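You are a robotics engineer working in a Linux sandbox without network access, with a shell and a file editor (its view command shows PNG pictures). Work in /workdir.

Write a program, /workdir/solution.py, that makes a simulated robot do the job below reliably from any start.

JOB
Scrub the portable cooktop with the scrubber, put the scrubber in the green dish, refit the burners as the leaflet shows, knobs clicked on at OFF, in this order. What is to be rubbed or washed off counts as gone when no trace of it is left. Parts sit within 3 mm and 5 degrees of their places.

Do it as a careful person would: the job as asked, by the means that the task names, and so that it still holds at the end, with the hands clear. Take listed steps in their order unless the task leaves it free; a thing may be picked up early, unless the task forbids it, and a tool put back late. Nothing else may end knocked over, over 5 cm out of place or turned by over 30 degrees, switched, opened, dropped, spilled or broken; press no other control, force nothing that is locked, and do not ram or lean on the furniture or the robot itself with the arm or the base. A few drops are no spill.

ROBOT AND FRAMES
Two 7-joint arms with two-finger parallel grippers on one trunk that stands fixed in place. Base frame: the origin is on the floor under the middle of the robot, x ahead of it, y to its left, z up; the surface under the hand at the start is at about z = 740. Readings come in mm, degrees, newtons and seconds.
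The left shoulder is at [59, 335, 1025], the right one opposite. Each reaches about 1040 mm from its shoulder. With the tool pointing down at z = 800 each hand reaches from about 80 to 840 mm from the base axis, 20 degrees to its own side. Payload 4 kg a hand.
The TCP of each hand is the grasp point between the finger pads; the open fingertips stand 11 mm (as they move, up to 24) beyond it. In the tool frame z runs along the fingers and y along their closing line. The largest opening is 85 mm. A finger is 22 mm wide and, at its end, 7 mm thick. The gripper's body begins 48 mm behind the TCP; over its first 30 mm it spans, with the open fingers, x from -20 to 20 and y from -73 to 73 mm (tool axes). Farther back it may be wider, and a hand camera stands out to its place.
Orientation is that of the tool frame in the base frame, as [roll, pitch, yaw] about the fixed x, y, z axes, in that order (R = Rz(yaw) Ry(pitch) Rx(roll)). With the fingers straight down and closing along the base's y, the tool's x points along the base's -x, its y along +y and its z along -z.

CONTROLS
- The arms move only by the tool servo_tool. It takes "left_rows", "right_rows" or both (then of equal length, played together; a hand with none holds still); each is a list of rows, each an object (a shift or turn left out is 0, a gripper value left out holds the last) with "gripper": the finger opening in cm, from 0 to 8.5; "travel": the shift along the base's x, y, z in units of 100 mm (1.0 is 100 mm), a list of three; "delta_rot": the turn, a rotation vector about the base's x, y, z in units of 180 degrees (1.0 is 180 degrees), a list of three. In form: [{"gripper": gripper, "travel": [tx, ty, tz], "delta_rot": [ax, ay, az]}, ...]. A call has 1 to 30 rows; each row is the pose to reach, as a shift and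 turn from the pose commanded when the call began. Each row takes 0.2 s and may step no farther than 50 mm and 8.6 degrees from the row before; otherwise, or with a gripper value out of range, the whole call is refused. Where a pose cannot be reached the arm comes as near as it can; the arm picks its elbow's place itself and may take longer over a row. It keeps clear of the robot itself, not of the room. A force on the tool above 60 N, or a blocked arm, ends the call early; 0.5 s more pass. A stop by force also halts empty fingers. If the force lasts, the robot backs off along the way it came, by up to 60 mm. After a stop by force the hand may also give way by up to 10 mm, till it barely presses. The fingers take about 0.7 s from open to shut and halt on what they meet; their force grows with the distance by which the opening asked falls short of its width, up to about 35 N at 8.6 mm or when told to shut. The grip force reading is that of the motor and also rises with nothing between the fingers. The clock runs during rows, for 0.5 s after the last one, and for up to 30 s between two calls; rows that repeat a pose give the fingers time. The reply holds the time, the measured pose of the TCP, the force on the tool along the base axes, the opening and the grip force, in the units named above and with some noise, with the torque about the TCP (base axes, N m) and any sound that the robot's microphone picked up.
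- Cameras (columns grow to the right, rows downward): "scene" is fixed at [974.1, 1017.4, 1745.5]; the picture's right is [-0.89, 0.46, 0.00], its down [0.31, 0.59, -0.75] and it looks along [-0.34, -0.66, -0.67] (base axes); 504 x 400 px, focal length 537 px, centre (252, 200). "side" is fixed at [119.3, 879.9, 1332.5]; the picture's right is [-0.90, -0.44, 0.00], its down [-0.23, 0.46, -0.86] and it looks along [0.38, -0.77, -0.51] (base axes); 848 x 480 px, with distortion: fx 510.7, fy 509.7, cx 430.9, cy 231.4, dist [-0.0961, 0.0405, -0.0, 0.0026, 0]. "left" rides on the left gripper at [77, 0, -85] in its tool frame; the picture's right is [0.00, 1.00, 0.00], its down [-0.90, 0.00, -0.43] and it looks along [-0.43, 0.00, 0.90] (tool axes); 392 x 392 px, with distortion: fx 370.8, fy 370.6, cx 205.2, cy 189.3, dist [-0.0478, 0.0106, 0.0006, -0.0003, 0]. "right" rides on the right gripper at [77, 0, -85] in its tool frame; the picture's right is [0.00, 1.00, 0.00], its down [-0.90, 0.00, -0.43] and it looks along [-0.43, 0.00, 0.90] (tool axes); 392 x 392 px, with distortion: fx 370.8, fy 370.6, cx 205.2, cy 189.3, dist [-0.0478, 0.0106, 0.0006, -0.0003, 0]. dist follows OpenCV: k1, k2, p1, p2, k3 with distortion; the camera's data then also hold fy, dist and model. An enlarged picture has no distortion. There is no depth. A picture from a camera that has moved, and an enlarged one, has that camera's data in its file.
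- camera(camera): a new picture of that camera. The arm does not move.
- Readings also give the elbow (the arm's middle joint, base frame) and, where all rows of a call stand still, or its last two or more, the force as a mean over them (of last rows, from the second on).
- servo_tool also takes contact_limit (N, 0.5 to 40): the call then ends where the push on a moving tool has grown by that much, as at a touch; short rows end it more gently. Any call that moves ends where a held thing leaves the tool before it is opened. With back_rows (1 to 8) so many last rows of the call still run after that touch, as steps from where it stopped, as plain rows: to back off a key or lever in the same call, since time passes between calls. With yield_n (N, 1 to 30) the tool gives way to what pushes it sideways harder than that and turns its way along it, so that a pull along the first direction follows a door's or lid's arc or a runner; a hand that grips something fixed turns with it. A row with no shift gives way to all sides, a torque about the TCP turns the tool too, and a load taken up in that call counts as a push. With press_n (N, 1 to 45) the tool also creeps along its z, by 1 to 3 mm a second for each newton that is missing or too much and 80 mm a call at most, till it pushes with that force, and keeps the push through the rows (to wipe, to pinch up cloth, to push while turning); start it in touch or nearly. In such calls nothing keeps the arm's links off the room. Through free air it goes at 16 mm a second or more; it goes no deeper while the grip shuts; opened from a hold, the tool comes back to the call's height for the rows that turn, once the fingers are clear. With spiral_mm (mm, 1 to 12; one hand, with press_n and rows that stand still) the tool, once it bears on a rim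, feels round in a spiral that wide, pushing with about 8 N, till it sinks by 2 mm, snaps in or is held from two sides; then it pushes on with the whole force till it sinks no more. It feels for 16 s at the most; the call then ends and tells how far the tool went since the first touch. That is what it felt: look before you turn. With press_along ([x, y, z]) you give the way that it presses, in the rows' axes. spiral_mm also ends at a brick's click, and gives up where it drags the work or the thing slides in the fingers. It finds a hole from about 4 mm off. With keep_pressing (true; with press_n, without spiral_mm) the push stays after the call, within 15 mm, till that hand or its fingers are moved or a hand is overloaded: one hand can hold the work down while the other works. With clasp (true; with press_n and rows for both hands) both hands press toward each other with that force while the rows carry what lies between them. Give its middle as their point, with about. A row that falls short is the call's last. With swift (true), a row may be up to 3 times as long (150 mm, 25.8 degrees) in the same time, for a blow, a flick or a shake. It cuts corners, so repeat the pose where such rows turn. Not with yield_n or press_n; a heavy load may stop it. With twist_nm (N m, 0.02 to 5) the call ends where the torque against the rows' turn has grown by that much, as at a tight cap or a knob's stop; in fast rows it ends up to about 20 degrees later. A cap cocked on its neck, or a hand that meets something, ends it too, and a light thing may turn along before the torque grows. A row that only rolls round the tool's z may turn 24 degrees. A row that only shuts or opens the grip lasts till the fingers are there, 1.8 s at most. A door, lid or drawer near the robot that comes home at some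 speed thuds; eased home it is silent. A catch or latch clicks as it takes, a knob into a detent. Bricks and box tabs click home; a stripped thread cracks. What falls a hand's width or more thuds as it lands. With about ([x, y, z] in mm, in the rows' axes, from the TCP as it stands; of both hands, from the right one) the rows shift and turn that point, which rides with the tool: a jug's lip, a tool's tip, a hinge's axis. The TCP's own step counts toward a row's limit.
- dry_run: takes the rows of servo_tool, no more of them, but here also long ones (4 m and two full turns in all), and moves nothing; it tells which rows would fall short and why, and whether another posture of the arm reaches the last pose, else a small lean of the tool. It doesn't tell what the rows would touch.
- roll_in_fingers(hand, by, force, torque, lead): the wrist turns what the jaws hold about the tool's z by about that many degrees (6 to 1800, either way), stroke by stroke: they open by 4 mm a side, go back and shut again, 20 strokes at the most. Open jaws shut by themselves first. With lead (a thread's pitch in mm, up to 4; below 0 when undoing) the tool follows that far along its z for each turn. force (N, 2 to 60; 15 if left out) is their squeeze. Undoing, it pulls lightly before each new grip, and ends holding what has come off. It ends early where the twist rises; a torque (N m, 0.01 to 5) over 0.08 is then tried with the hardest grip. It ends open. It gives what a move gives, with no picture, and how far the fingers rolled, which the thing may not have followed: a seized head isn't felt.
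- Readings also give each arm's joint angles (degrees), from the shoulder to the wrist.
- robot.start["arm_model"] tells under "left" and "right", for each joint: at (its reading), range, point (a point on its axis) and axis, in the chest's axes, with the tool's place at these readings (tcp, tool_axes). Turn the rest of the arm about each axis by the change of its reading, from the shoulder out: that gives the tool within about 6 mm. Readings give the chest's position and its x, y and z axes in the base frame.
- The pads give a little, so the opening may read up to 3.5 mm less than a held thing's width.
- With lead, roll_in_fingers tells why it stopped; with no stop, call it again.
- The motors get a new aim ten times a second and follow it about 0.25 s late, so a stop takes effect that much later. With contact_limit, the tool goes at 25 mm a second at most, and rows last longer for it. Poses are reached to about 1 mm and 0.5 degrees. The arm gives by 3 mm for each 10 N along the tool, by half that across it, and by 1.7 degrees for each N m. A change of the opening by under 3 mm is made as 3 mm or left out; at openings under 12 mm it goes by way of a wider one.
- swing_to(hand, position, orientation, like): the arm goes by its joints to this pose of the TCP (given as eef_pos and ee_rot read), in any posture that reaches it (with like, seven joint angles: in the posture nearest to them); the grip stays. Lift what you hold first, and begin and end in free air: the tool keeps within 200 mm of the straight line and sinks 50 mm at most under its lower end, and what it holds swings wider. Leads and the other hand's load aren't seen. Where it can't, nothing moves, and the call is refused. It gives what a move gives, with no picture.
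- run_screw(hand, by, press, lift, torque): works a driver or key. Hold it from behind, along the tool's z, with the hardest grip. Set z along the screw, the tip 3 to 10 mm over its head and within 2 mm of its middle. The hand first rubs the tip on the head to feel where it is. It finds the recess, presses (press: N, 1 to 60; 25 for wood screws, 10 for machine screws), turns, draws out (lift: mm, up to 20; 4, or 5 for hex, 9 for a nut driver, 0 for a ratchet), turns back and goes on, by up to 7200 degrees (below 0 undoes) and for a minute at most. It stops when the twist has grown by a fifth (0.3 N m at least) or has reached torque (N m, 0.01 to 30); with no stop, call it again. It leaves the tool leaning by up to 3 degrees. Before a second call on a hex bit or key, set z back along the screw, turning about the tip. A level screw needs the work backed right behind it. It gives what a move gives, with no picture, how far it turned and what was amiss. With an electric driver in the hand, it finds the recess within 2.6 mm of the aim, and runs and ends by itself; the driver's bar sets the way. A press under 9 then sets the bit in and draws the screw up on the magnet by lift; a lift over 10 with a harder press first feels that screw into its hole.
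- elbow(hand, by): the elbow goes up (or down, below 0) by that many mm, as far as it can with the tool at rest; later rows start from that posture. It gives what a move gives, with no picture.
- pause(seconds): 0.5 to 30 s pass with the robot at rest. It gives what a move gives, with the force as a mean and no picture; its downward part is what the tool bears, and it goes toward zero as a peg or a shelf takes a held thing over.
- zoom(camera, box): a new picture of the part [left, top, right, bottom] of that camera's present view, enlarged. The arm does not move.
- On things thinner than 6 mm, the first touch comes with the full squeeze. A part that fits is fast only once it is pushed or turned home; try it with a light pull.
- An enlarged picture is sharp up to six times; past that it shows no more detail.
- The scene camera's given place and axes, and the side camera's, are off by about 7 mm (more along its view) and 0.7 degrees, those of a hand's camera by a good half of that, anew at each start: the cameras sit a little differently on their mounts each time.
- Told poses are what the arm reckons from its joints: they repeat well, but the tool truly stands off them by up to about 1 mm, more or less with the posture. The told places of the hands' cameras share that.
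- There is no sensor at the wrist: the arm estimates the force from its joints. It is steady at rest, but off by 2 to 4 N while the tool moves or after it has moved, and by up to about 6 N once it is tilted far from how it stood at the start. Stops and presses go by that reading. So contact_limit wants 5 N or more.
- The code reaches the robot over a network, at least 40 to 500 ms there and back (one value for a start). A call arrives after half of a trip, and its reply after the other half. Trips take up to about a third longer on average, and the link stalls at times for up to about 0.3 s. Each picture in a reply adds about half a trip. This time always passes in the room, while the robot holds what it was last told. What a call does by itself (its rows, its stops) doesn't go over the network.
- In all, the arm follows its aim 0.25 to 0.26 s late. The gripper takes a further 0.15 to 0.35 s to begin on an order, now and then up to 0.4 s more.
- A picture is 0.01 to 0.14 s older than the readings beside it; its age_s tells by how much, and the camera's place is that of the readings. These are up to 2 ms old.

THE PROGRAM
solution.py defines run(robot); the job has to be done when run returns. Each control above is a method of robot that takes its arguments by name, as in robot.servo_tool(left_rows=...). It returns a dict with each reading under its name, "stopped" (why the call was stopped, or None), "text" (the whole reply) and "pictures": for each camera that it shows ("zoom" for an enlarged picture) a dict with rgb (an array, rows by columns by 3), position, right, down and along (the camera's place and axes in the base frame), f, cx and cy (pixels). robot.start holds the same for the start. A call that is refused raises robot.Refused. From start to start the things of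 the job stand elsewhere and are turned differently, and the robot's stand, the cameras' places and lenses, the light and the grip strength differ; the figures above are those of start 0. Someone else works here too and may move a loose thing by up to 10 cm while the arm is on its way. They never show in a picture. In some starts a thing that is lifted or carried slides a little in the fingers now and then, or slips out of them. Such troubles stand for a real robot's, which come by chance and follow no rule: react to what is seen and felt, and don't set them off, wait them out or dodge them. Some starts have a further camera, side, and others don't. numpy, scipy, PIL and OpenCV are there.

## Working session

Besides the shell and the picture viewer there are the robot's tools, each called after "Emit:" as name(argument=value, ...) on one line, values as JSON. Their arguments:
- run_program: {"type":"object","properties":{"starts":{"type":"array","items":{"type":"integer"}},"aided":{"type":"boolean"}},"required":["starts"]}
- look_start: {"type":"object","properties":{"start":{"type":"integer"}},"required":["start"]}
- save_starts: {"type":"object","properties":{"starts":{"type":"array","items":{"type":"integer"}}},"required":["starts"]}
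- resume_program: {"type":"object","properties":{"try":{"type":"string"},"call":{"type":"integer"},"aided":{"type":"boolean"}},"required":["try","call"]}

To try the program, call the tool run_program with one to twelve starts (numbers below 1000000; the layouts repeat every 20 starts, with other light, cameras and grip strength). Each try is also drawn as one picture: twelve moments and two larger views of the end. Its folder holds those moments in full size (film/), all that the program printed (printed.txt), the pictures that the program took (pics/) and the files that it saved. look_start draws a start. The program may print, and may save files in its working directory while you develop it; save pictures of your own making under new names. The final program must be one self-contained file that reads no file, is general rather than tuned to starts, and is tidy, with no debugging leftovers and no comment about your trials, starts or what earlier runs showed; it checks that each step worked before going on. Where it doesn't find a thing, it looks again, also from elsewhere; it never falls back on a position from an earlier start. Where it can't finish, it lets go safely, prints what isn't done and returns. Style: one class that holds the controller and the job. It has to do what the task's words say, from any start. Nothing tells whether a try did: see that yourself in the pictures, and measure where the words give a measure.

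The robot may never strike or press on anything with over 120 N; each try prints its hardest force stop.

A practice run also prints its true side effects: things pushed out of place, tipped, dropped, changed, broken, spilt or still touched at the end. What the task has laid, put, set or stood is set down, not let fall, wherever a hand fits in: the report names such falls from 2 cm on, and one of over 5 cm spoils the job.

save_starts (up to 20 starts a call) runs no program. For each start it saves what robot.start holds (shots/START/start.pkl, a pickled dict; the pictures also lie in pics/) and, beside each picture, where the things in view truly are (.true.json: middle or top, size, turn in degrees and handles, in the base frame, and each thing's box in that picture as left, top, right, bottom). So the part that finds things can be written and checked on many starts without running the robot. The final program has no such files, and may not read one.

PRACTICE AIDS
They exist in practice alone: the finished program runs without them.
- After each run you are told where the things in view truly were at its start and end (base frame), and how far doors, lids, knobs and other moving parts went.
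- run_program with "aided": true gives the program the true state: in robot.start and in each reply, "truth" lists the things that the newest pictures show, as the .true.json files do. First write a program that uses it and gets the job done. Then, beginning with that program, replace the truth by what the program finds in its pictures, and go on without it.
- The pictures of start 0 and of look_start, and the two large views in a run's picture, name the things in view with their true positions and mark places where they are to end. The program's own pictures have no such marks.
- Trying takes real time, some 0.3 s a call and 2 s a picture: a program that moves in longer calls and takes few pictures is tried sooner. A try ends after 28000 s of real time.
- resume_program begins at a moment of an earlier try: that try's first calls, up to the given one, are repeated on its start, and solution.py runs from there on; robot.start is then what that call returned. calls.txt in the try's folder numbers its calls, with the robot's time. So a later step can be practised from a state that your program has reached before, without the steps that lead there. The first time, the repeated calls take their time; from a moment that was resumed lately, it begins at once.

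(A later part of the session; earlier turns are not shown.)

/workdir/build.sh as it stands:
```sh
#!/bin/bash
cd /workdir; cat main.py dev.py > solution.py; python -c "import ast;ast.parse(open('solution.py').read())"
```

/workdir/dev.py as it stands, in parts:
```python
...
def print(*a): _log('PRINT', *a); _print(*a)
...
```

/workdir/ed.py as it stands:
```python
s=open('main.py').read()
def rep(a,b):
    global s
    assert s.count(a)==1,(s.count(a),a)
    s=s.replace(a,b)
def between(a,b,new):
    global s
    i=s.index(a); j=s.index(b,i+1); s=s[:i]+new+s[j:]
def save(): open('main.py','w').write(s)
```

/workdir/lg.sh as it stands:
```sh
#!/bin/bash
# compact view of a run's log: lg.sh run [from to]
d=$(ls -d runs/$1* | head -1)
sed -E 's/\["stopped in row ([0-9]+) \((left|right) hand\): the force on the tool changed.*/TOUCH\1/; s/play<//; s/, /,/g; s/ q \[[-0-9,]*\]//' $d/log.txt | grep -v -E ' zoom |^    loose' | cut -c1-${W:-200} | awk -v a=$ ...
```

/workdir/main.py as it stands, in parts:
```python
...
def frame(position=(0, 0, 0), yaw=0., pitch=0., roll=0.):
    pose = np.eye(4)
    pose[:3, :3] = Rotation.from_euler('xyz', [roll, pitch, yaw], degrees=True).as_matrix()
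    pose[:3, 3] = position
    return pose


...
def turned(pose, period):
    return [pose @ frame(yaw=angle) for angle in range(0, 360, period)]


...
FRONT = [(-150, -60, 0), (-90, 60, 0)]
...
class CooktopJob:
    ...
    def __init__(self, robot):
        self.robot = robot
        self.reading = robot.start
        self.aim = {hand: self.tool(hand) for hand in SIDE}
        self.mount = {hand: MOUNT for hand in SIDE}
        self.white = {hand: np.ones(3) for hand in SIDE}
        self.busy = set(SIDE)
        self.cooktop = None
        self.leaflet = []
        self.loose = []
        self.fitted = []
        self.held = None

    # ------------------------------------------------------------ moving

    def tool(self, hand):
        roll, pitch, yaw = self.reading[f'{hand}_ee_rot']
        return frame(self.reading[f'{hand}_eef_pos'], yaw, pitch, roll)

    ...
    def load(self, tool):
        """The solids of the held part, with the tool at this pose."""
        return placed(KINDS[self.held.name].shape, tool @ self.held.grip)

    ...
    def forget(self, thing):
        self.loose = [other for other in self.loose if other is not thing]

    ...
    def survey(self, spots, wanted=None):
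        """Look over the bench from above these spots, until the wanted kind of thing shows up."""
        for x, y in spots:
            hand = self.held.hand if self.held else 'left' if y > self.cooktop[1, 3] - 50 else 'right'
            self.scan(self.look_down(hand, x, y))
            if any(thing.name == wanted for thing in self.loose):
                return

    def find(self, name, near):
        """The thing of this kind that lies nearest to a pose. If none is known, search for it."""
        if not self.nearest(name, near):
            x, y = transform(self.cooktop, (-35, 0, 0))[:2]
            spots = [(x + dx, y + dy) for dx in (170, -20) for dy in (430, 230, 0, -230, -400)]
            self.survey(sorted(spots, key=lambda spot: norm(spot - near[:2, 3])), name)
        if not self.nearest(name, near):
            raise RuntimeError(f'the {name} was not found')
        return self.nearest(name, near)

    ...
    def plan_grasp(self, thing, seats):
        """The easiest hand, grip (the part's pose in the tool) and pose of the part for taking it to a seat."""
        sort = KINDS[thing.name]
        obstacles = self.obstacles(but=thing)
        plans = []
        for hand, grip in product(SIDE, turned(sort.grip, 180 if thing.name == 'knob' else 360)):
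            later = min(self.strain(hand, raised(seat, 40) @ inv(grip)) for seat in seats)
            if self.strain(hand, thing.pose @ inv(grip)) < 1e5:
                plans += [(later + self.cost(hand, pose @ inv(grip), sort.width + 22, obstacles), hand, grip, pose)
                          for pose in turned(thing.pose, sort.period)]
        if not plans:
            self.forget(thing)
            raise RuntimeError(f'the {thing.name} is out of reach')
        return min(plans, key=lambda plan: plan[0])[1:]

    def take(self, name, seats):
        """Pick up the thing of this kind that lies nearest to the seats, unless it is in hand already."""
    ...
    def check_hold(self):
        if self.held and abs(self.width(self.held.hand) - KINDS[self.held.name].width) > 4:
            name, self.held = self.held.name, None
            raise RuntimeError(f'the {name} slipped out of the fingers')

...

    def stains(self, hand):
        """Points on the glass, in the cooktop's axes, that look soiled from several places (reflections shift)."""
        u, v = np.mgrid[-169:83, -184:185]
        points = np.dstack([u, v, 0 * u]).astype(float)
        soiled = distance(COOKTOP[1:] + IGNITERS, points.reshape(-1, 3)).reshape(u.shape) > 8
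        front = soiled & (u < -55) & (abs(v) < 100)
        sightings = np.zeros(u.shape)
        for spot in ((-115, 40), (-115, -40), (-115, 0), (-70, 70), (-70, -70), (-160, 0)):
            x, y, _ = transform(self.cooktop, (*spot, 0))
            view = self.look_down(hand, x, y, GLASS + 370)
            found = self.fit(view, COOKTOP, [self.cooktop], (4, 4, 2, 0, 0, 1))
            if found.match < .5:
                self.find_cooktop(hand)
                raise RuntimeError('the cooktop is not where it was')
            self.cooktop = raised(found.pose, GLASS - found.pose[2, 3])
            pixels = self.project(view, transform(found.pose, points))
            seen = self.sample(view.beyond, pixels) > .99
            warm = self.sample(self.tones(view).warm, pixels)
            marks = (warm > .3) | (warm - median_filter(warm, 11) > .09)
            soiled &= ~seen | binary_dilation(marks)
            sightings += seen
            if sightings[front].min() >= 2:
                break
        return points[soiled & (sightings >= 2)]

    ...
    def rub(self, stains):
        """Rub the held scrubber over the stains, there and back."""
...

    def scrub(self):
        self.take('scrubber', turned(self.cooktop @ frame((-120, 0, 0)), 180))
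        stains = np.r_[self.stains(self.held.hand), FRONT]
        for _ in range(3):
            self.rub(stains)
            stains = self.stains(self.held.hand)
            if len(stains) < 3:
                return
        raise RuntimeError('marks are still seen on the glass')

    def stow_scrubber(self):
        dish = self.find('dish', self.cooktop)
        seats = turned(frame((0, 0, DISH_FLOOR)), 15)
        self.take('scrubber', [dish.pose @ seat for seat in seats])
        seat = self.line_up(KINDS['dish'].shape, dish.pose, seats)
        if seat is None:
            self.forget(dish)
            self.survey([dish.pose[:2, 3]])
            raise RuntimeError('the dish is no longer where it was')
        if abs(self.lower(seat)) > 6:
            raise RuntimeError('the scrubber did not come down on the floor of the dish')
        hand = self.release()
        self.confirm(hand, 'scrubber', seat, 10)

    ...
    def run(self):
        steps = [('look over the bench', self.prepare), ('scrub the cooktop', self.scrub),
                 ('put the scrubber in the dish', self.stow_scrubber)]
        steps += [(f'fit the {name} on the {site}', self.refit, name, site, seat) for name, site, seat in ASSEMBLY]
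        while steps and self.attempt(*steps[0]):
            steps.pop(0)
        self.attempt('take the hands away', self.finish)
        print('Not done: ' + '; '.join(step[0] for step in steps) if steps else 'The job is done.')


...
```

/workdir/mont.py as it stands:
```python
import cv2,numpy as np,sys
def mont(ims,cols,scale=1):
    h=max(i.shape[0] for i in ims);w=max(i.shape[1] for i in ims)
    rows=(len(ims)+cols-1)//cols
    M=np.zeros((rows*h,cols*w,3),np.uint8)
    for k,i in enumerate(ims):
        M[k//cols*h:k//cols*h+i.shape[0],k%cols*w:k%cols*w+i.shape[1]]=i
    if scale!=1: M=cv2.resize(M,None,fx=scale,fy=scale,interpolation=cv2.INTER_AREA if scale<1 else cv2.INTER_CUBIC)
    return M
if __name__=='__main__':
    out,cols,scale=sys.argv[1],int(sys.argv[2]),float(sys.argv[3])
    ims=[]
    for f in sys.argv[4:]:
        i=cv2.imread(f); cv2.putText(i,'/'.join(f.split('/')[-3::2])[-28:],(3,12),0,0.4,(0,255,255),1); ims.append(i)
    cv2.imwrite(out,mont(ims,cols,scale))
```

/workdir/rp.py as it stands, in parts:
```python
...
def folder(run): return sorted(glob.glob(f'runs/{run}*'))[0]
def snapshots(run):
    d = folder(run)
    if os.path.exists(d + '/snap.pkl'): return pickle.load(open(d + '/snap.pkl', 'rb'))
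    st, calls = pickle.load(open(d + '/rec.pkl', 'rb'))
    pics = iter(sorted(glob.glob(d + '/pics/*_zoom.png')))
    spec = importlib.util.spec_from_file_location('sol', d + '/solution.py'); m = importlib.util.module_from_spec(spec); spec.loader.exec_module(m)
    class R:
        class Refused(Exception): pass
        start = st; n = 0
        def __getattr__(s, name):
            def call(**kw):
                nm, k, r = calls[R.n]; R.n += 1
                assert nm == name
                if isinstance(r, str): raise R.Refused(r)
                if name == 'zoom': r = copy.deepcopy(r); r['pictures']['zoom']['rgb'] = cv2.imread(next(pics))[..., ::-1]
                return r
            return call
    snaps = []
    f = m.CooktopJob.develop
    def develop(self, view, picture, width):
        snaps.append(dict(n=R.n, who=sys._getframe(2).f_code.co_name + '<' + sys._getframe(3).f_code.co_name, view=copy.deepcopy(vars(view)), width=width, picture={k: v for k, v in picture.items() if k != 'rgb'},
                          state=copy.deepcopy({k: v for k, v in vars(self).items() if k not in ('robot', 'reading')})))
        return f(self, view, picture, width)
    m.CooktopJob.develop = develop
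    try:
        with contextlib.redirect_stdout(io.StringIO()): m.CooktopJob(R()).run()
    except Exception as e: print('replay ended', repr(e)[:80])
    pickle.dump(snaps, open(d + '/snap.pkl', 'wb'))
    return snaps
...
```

```bash
cd /workdir; for r in 105 106 107 108 109; do echo == $r; W=250 ./lg.sh 012_start$r | grep -B7 -m2 'PRINT.*:' | cut -c1-210; done; grep -h -A1 'left the' runs/012_start105/log.txt | head -3
```

```text
== 105
    fit stains g [446.6,105.1,802.3,0.0,0.0,-1.0] d [-0.1,0.3,-0.7,0.0,0.0,-0.1] match 0.83
#97 162.6 travel<look_down r 4 [322.7,6.0,1075.5] [180.0,-10.6,30.0] F [-0.6,3.0,-1.4] w 22.0 
    fit stains g [446.6,104.7,801.4,0.0,0.0,-1.0] d [0.0,-0.4,-1.6,0.0,0.0,0.0] match 0.74
#100 165.4 travel<look_down r 4 [256.3,55.6,1075.4] [-179.9,-10.7,60.1] F [-0.1,-0.5,-0.9] w 22.0 
    fit stains g [446.6,104.7,803.1,0.0,0.0,-1.0] d [0.0,0.0,0.1,0.0,0.0,-0.0] match 0.8
    STAINS 0 
#103 169.7 travel<line_up r 14 [575.6,-156.8,933.5] [179.9,-0.2,16.1] F [-0.2,1.0,-2.8] w 0.0 ['heard: thud','stopped in row 11 (right hand): the held thing left the tool; the commanded pose is now the measured
PRINT put the scrubber in the dish: the scrubber slipped out of the fingers
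--
#114 189.7 travel<look_down l 9 [553.4,123.1,1169.8] [180.0,-25.6,-30.2] F [1.2,-0.6,0.6] w 85.2 
#117 195.9 park<travel l 9 [499.8,459.4,1080.8] [179.8,0.2,-90.2] F [0.3,-0.9,-0.6] w 85.2 
#118 196.7 park<travel<look_down l 0 [499.8,459.5,1080.7] [179.8,0.1,-90.2] F [0.3,-0.9,-0.5] w 85.2 
#119 199.1 travel<look_down r 9 [553.3,-140.9,1170.0] [180.0,-25.6,29.9] F [-1.2,-0.2,-1.3] w 85.2 
#122 204.1 travel<take r 8 [549.2,26.5,907.5] [179.9,-0.2,-9.1] F [1.2,1.5,0.0] w 44.5 
#123 205.3 move<take r 3 [548.9,25.8,822.2] [-180.0,-0.1,-9.0] F [0.6,2.0,0.2] w 44.5 
    fit measure take [550.6,25.9,747.0,0.0,0.0,163.7] d [-1.5,0.2,5.0,0.0,0.0,-7.3] match 0.25
PRINT put the scrubber in the dish: the scrubber is no longer where it was
== 106
    fit measure confirm [517.3,-43.1,810.9,0.0,0.0,-164.1] d [-0.9,0.0,0.1,0.0,0.0,-0.0] match 0.79
#130 204.5 park<travel r 10 [499.2,-380.1,1080.4] [179.8,0.1,90.1] F [-0.3,3.3,0.7] w 54.4 
#131 205.7 park<travel<take r 0 [499.3,-379.9,1079.4] [179.9,0.2,89.9] F [-1.9,1.9,1.1] w 54.4 
#132 209.7 travel<take l 17 [492.6,414.8,897.3] [-179.8,0.1,45.5] F [1.7,0.4,0.6] w 85.3 
#135 214.3 travel<take l 1 [492.8,412.7,897.6] [-179.9,0.0,45.0] F [1.7,0.5,-0.7] w 74.5 
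#136 215.6 move<take l 3 [493.0,413.7,812.3] [-179.8,0.0,45.1] F [2.0,0.4,0.3] w 74.5 
    fit measure take [493.1,408.6,745.2,0.0,0.0,-135.0] d [2.9,3.3,3.2,0.0,0.0,0.0] match 0.04
PRINT fit the large head on the large burner: the large head is no longer where it was
--
#267 412.6 travel<take l 1 [586.3,478.6,907.4] [-179.9,0.0,-20.8] F [2.4,-0.3,1.0] w 33.8 
#268 413.8 move<take l 3 [586.0,478.3,822.5] [-180.0,0.0,-20.8] F [0.1,-1.3,1.2] w 33.8 
    fit measure take [587.1,478.4,743.9,0.0,0.0,159.8] d [-0.8,0.3,1.9,0.0,0.0,0.6] match 0.76
#271 419.4 move<take l 8 [587.1,478.7,784.9] [-180.0,0.0,-20.3] F [0.6,-1.0,0.5] w 33.8 
#272 420.8 jaws<take l 1 [586.8,478.6,784.7] [-180.0,0.0,-20.3] F [0.3,-0.8,0.5] w 11.9 
#273 422.1 move<take l 3 [587.5,478.7,805.7] [-179.9,0.0,-20.3] F [0.7,0.0,-0.5] w 11.9 
#274 424.2 travel<line_up l 20 [546.6,362.5,914.9] [-179.8,0.1,-52.5] F [1.4,0.2,1.5] w 0.0 ['heard: thud','stopped in row 8 (left hand): the held thing left the tool; the commanded pose is now the measured one
PRINT fit the knob on the small stem: the knob slipped out of the fingers
== 107
#114 177.8 travel<take r 1 [543.2,-169.3,899.3] [180.0,-0.1,15.0] F [-1.1,1.8,-1.1] w 62.4 
#115 178.9 move<take r 3 [543.7,-169.5,813.9] [180.0,-0.1,15.0] F [-0.2,2.2,-1.3] w 62.4 
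    fit measure take [543.9,-169.5,744.4,0.0,0.0,-165.0] d [-0.8,-0.2,2.4,0.0,0.0,0.0] match 0.79
#118 182.5 move<take r 8 [543.4,-170.1,776.8] [180.0,-0.1,15.0] F [-0.4,2.8,0.8] w 62.4 
#119 184.4 jaws<take r 1 [543.4,-170.1,777.0] [180.0,-0.1,15.0] F [-0.6,2.5,0.4] w 39.6 
#120 185.5 move<take r 3 [544.1,-169.7,796.7] [180.0,-0.2,15.0] F [-0.3,3.2,-3.1] w 39.6 
#121 186.8 travel<line_up r 9 [542.9,-159.7,905.1] [179.9,-0.1,15.0] F [-0.8,3.2,-1.5] w 0.0 ['stopped in row 4 (right hand): the held thing left the tool; the commanded pose is now the measured one']
PRINT fit the small head on the small burner: the small head slipped out of the fingers
--
#195 301.9 travel<take r 1 [542.7,-264.9,895.5] [-179.8,0.0,14.8] F [0.5,2.5,-1.9] w 66.4 
#196 303.1 move<take r 3 [542.8,-264.9,809.6] [-179.8,0.1,14.8] F [1.3,1.4,-0.6] w 66.4 
    fit measure take [543.9,-264.6,744.6,0.0,0.0,-165.0] d [-0.8,-0.1,2.6,0.0,0.0,0.0] match 0.85
#199 306.5 move<take r 8 [544.0,-264.3,772.7] [-179.8,0.0,14.8] F [-1.9,2.3,0.4] w 66.4 
#200 308.4 jaws<take r 1 [544.0,-264.2,772.9] [-179.8,0.0,14.8] F [-2.0,2.4,0.4] w 43.6 
#201 309.5 move<take r 3 [543.6,-264.4,793.2] [-179.8,0.0,14.8] F [1.7,3.8,-1.7] w 43.6 
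#202 311.6 travel<line_up r 11 [536.3,-144.0,901.8] [179.8,-0.2,17.1] F [0.0,2.6,-1.2] w 0.0 ['heard: thud','stopped in row 7 (right hand): the held thing left the tool; the commanded pose is now the measured o
PRINT fit the small cap on the small burner: the small cap slipped out of the fingers
== 108
#161 282.3 travel<line_up l 9 [501.7,111.5,891.0] [-179.9,0.0,-28.2] F [1.2,2.3,-2.7] w 55.7 
    fit measure_grip line_up [500.8,112.1,863.6,-0.1,0.2,151.8] d [1.0,0.0,-1.0,0.0,0.2,-0.0] match 0.57
    fit measure_grip line_up [498.7,113.1,869.8,-0.1,-23.5,151.8] d [3.4,0.2,5.2,-0.0,-23.5,0.0] match 0.62
    fit measure_site line_up [502.0,110.5,802.2,0.0,0.0,1.9] d [0.6,-1.2,-0.8,0.0,0.0,-0.0] match 0.78
#164 285.6 move<lower l 3 [497.2,113.0,862.1] [179.9,-23.3,-28.0] F [2.7,2.3,-1.1] w 55.7 
#165 287.4 move<lower l 7 [498.0,112.8,855.4] [179.9,-23.2,-28.0] F [1.8,1.6,0.2] w 55.7 TOUCH5
    LOWER large cap 8.7 [0.4,-0.2,8.7,0.0,0.3,0.1]
PRINT fit the large cap on the large burner: the large cap did not drop into its seat
== 109
    fit calibrate g [452.7,112.7,803.4,-0.3,-0.0,-1.9] d [0.1,0.2,0.4,-0.3,-0.0,0.0] match 0.83
    CAL right [-1.2,0.2,5.6,-0.1,0.2,-0.5] [452.6,112.5,803.0,0.0,0.0,-1.9] [132. 132. 122.]
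#40 72.6 travel<look_down r 14 [460.7,-275.0,1170.6] [179.8,-25.9,60.2] F [2.7,-0.3,0.9] w 85.2 
#43 80.6 travel<take r 17 [613.2,-254.4,907.4] [179.9,0.1,-69.6] F [1.4,0.3,-1.0] w 85.2 
#46 89.2 travel<take r 2 [612.3,-251.3,907.7] [179.9,0.2,-80.3] F [2.6,-0.5,-0.5] w 43.9 
#47 90.5 move<take r 3 [612.0,-251.6,822.3] [179.9,0.2,-80.2] F [0.3,-0.8,2.1] w 43.9 
    fit measure take [615.2,-258.9,749.9,0.0,0.0,107.0] d [-7.3,-1.9,7.9,0.0,0.0,7.2] match 0.14
PRINT scrub the cooktop: the scrubber is no longer where it was
--
#214 348.4 travel<line_up r 10 [481.4,41.9,901.3] [-180.0,-0.2,43.1] F [1.2,-1.4,-2.2] w 6.0 
    fit measure_grip line_up [451.1,13.2,839.6,0.0,0.6,-136.9] d [-2.2,-0.2,-1.2,-0.0,0.4,0.0] match 0.57
    fit measure_grip line_up [451.7,13.8,838.6,-0.0,3.1,-136.9] d [-3.0,-0.2,-2.2,-0.0,2.9,-0.0] match 0.61
    fit measure_site line_up [448.7,12.1,802.1,0.0,0.0,-1.7] d [-0.8,0.8,-0.9,0.0,0.0,-0.0] match 0.85
#217 350.9 move<lower r 2 [479.5,41.0,878.4] [179.9,0.5,43.1] F [0.2,-0.9,-2.6] w 6.0 
#218 352.8 move<lower r 7 [480.1,41.6,867.1] [179.9,0.5,43.1] F [1.2,-1.0,-2.3] w 6.0 TOUCH6
    LOWER support 3.5 [0.4,0.6,3.6,-0.1,0.0,-0.2]
PRINT fit the support on the small burner: the support did not drop into its seat
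#103 169.7 play<travel<line_up r 14 [575.6, -156.8, 933.5] [179.9, -0.2, 16.1] F [-0.2, 1.0, -2.8] w 0.0 q [29, 37, 19, 76, -12, 68, 7] ['heard: thud', 'stopped in row 11 (right hand): the held thing left the tool; the commanded pose is now the measured one']
PRINT put the scrubber in the dish: the scrubber slipped out of the fingers
```

```bash
cd /workdir && cat > sv.py <<'E'
# sv.py cols scale run:n ...   montage of the recorded zoom pictures by my call number
import sys,glob,cv2,numpy as np,rp
from mont import mont
ims=[]
for a in sys.argv[3:]:
    run,ns=a.split(':'); d=rp.folder(run); pics=sorted(glob.glob(d+'/pics/*_zoom.png')); sn=rp.snapshots(run)
    for n in ns.split(','):
        k=min(range(len(sn)),key=lambda i:abs(sn[i]['n']-int(n)-.4))
        im=(255*(cv2.imread(pics[k])/255.)**.7).astype(np.uint8)
        cv2.putText(im,f"{run[-6:]} #{sn[k]['n']} {sn[k]['who'][:22]}",(3,12),0,.42,(0,255,255),1); ims.append(im)
cv2.imwrite('v/a.png',mont(ims,int(sys.argv[1]),float(sys.argv[2])))
E
python sv.py 4 .9 012_start105:121,125 012_start106:134,138 012_start108:163,171 012_start109:45,49,216,224 012_start107:124,205; W=200 ./lg.sh 012_start108 166 178;  W=200 ./lg.sh 012_start109 219 230; grep -A0 loose runs/012_start109/log.txt | sed -n 2,6p | cut -c1-120;  grep -A30 '^#132' runs/012_start106/log.txt | grep loose | cut -c1-120
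```

```text
#166 288.9 move<rise l 4 [497.1,113.5,933.5] [179.9,-23.2,-28.0] F [2.7,1.4,-1.4] w 55.7 
#167 290.1 travel<line_up l 2 [497.4,114.4,885.1] [179.9,-23.3,-28.0] F [2.2,2.3,0.3] w 55.7 
    fit measure_grip line_up [501.9,111.7,859.8,0.1,-0.1,152.0] d [-0.2,-0.1,-5.1,0.0,0.1,0.0] match 0.63
    fit measure_grip line_up [503.7,110.8,860.5,0.1,7.5,152.0] d [-2.2,-0.1,-4.5,-0.0,7.6,0.0] match 0.91
    fit measure_site line_up [502.0,110.4,802.2,0.0,0.0,1.9] d [0.6,-1.2,-0.8,0.0,0.0,-0.0] match 0.7
#170 293.2 move<lower l 2 [497.9,112.3,867.0] [-179.9,-16.1,-28.1] F [2.0,1.4,-1.7] w 55.7 
#171 295.3 move<lower l 7 [498.7,111.9,852.5] [180.0,-16.1,-28.1] F [2.6,2.1,-0.2] w 55.7 TOUCH7
    LOWER large cap 0.7 [0.3,-0.5,0.7,-0.1,-0.2,0.0]
#172 296.7 jaws<release l 1 [498.7,111.9,852.5] [-179.9,-16.1,-28.1] F [2.5,2.2,-0.5] w 70.1 
#173 298.2 move<rise l 4 [497.9,112.2,922.7] [180.0,-16.0,-28.1] F [1.3,1.6,-1.1] w 70.1 
    fit measure confirm [502.0,109.6,826.7,0.0,0.0,151.9] d [-0.4,0.7,0.5,0.0,0.0,-0.0] match 0.83
#176 303.6 park<travel l 10 [500.5,458.9,1079.3] [179.9,0.1,-89.9] F [0.2,1.6,-1.2] w 69.4 
#177 305.9 park<travel<take l 0 [500.5,460.0,1079.9] [179.9,0.1,-89.8] F [0.0,1.3,-0.6] w 70.1 
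#178 309.0 travel<take r 12 [511.5,-357.7,894.9] [-179.8,0.4,-0.3] F [-0.9,-0.2,-0.5] w 85.1 
#219 354.2 move<rise r 4 [479.7,40.8,933.9] [179.9,0.5,43.1] F [0.5,-0.9,-3.4] w 6.0 
#220 355.6 travel<line_up r 3 [481.0,40.1,903.6] [179.9,0.5,43.1] F [-0.4,-1.8,-2.2] w 6.0 
    fit measure_grip line_up [449.5,11.0,841.4,0.1,0.5,-136.9] d [0.5,-0.0,-0.0,-0.0,0.6,-0.0] match 0.6
    fit measure_grip line_up [449.7,11.2,841.3,0.1,1.1,-136.9] d [0.3,-0.0,-0.1,0.0,1.2,-0.0] match 0.6
    fit measure_site line_up [448.3,11.3,801.9,0.0,0.0,-1.7] d [-1.2,-0.0,-1.1,0.0,0.0,-0.0] match 0.86
#223 358.2 move<lower r 2 [480.3,40.9,878.2] [179.9,1.0,43.6] F [1.2,-2.1,-0.3] w 6.0 
#224 360.5 move<lower r 7 [480.8,41.1,864.0] [179.9,1.1,43.6] F [0.7,-1.3,-0.7] w 6.0 TOUCH7
    LOWER support 1.0 [0.9,-0.1,1.0,-0.1,-0.0,0.3]
#225 361.7 jaws<release r 1 [480.7,41.0,864.3] [-180.0,1.0,43.6] F [0.5,-1.3,1.1] w 19.9 
#226 363.1 move<rise r 4 [479.9,40.5,933.8] [-180.0,1.0,43.6] F [0.6,-2.1,1.2] w 19.9 
    fit measure confirm [448.7,11.3,802.3,0.0,0.0,-136.5] d [-0.3,0.3,0.4,0.0,0.0,0.2] match 0.55
#229 368.4 park<travel r 12 [499.5,-380.3,1080.2] [180.0,0.0,90.1] F [0.3,-2.0,0.7] w 19.9 
#230 369.4 park<travel<take r 0 [499.4,-379.9,1080.0] [180.0,0.0,90.0] F [-0.6,-1.7,1.2] w 19.9 
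--
    loose [('small cap', 503, -262, 742, 0, 0.93), ('small head', 504, -166, 742, 0, 0.84), ('scrubber', 613, -254, 742,
--
    loose [('dish', 592, -161, 742, 0, 0.63), ('small head', 503, -165, 742, 0, 0.62), ('scrubber', 612, -252, 742, 99, 
--
    loose [('large head', 493, 413, 742, 0, 0.74), ('large cap', 481, 340, 742, 0, 0.66), ('small cap', 510, -328, 742, 
    loose [('large cap', 480, 340, 742, 0, 0.76), ('large head', 555, 392, 742, 0, 0.74), ('small cap', 510, -328, 742, 
    loose [('large head', 555, 393, 742, 0, 0.76), ('large cap', 480, 341, 742, 0, 0.75), ('knob', 594, 319, 742, 130, 0
```

View /workdir/v/a.png

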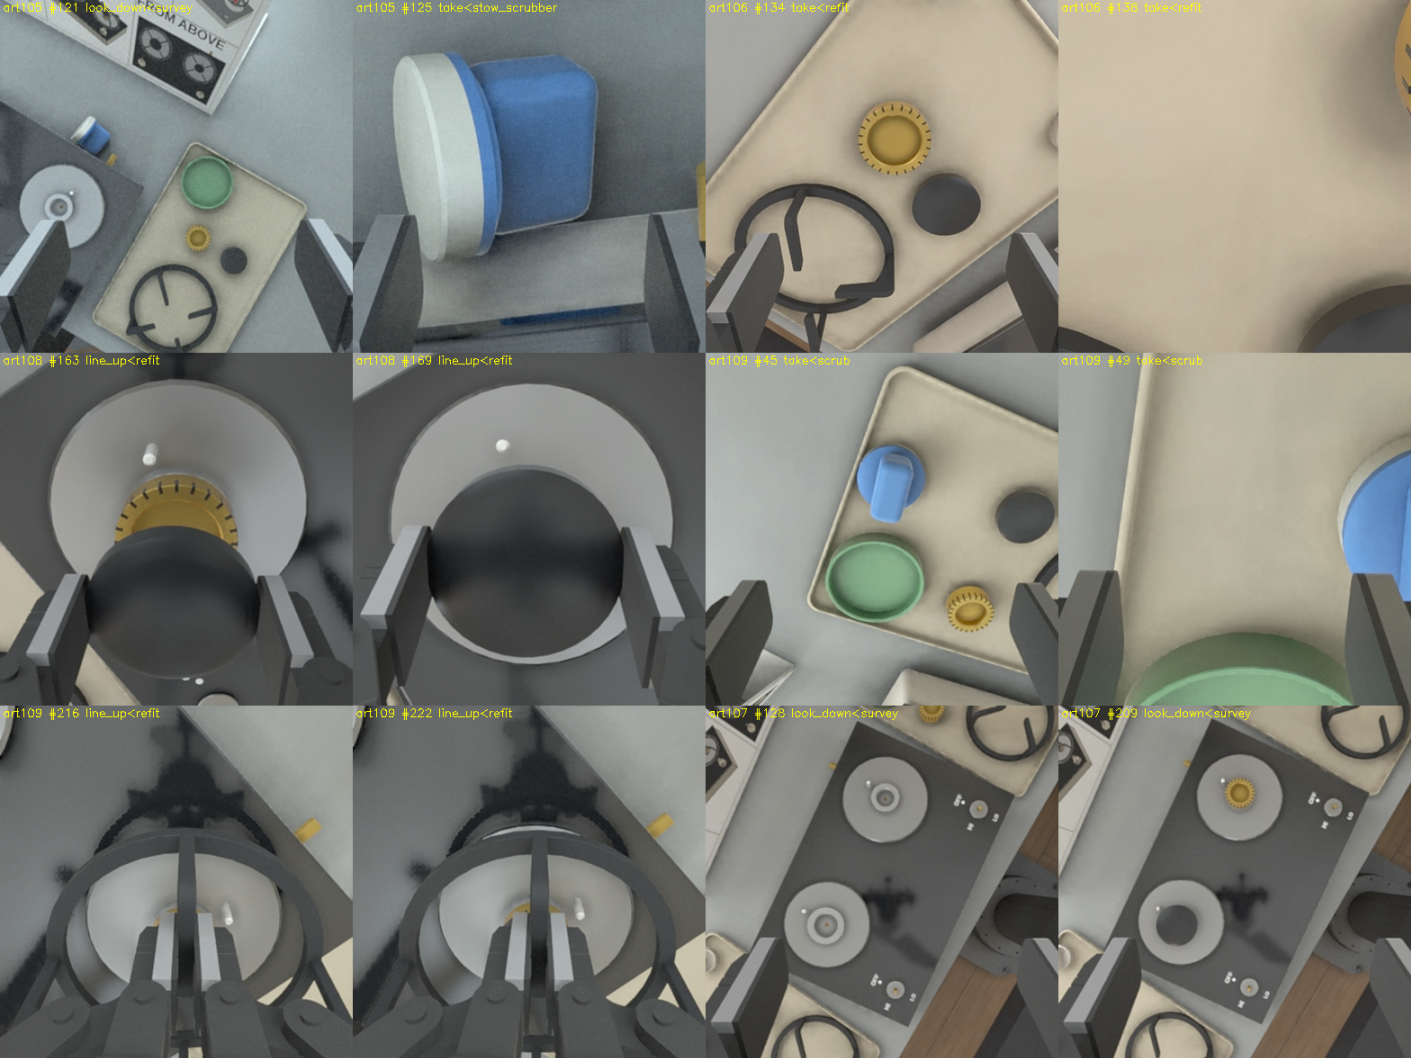

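```bash
cd /workdir && python - <<'E'
from ed import rep,between,save
rep("""    def stains(self, hand):
""","""    def stains(self):
""")
rep("""        sightings = np.zeros(u.shape)
""","""        sightings = np.zeros(u.shape)
        hand = max(self.busy, default='right')
""")
between("    def scrub(self):","    def stow_scrubber",'''    def scrub(self):
        if not self.held:
            self.soiled = np.r_[self.stains(), FRONT]
        self.take('scrubber', turned(self.cooktop @ frame((-120, 0, 0)), 180))
        self.rub(self.soiled)

    def check_glass(self):
        """With the scrubber out of the way, look for marks and scrub again while there are any."""
        if self.held or len(self.stains()) >= 3:
            self.scrub()
            self.stow_scrubber()
            raise RuntimeError('marks were still seen on the glass')

''')
rep("""                 ('put the scrubber in the dish', self.stow_scrubber)]""","""                 ('put the scrubber in the dish', self.stow_scrubber), ('leave no marks', self.check_glass)]""")
rep("""        self.held = None

    # ---""","""        self.held = None
        self.soiled = None
        self.lost = None

    # ---""")
rep("""            name, self.held = self.held.name, None
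""","""            name, self.lost, self.held = self.held.name, self.tool(self.held.hand), None
""")
rep("""            self.survey(sorted(spots, key=lambda spot: norm(spot - near[:2, 3])), name)""",
"""            last = (near if self.lost is None else self.lost)[:2, 3]
            self.survey([last] + sorted(spots, key=lambda spot: norm(spot - last)), name)""")
rep("""        self.forget(thing)
        self.held = Record""","""        self.forget(thing)
        self.lost = None
        self.held = Record""")
save()
E
./build.sh; python - <<'E'
import pickle
s=pickle.load(open('/workdir/shots/0/start.pkl','rb'))
m=s['arm_model']['left']
print(m if not isinstance(m,dict) else {k:(v if k!='joints' else [(j['range'],j['point'],j['axis']) for j in v]) for k,v in m.items()})
E
```

```text
{'at': [-10.26, 15.06, -21.2, 90.25, 5.58, 75.75, 168.33], 'range': [[-175.0, 175.0], [-126.0, 126.0], [-175.0, 175.0], [2.0, 145.0], [-175.0, 175.0], [-117.0, 117.0], [-175.0, 175.0]], 'point': [[60.0, 330.0, -128.4], [59.0, 335.3, 0.0], [111.7, 351.3, 203.2], [164.4, 354.8, 406.9], [361.1, 307.8, 356.1], [461.6, 286.9, 330.0], [461.5, 286.7, 162.6]], 'axis': [[0.0, 0.0, -1.0], [-0.1781, 0.984, 0.0], [0.2557, 0.0463, 0.9656], [0.1776, 0.9796, -0.094], [0.9492, -0.1957, -0.2465], [0.202, 0.9794, 0.0003], [-0.0003, 0.0003, -1.0]], 'slides': [False, False, False, False, False, False, False], 'tcp': [461.5, 286.8, 20.5], 'tool_axes': [[-1.0, -0.0003, 0.0003], [-0.0003, 1.0, 0.0003], [-0.0003, 0.0003, -1.0]]}
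```

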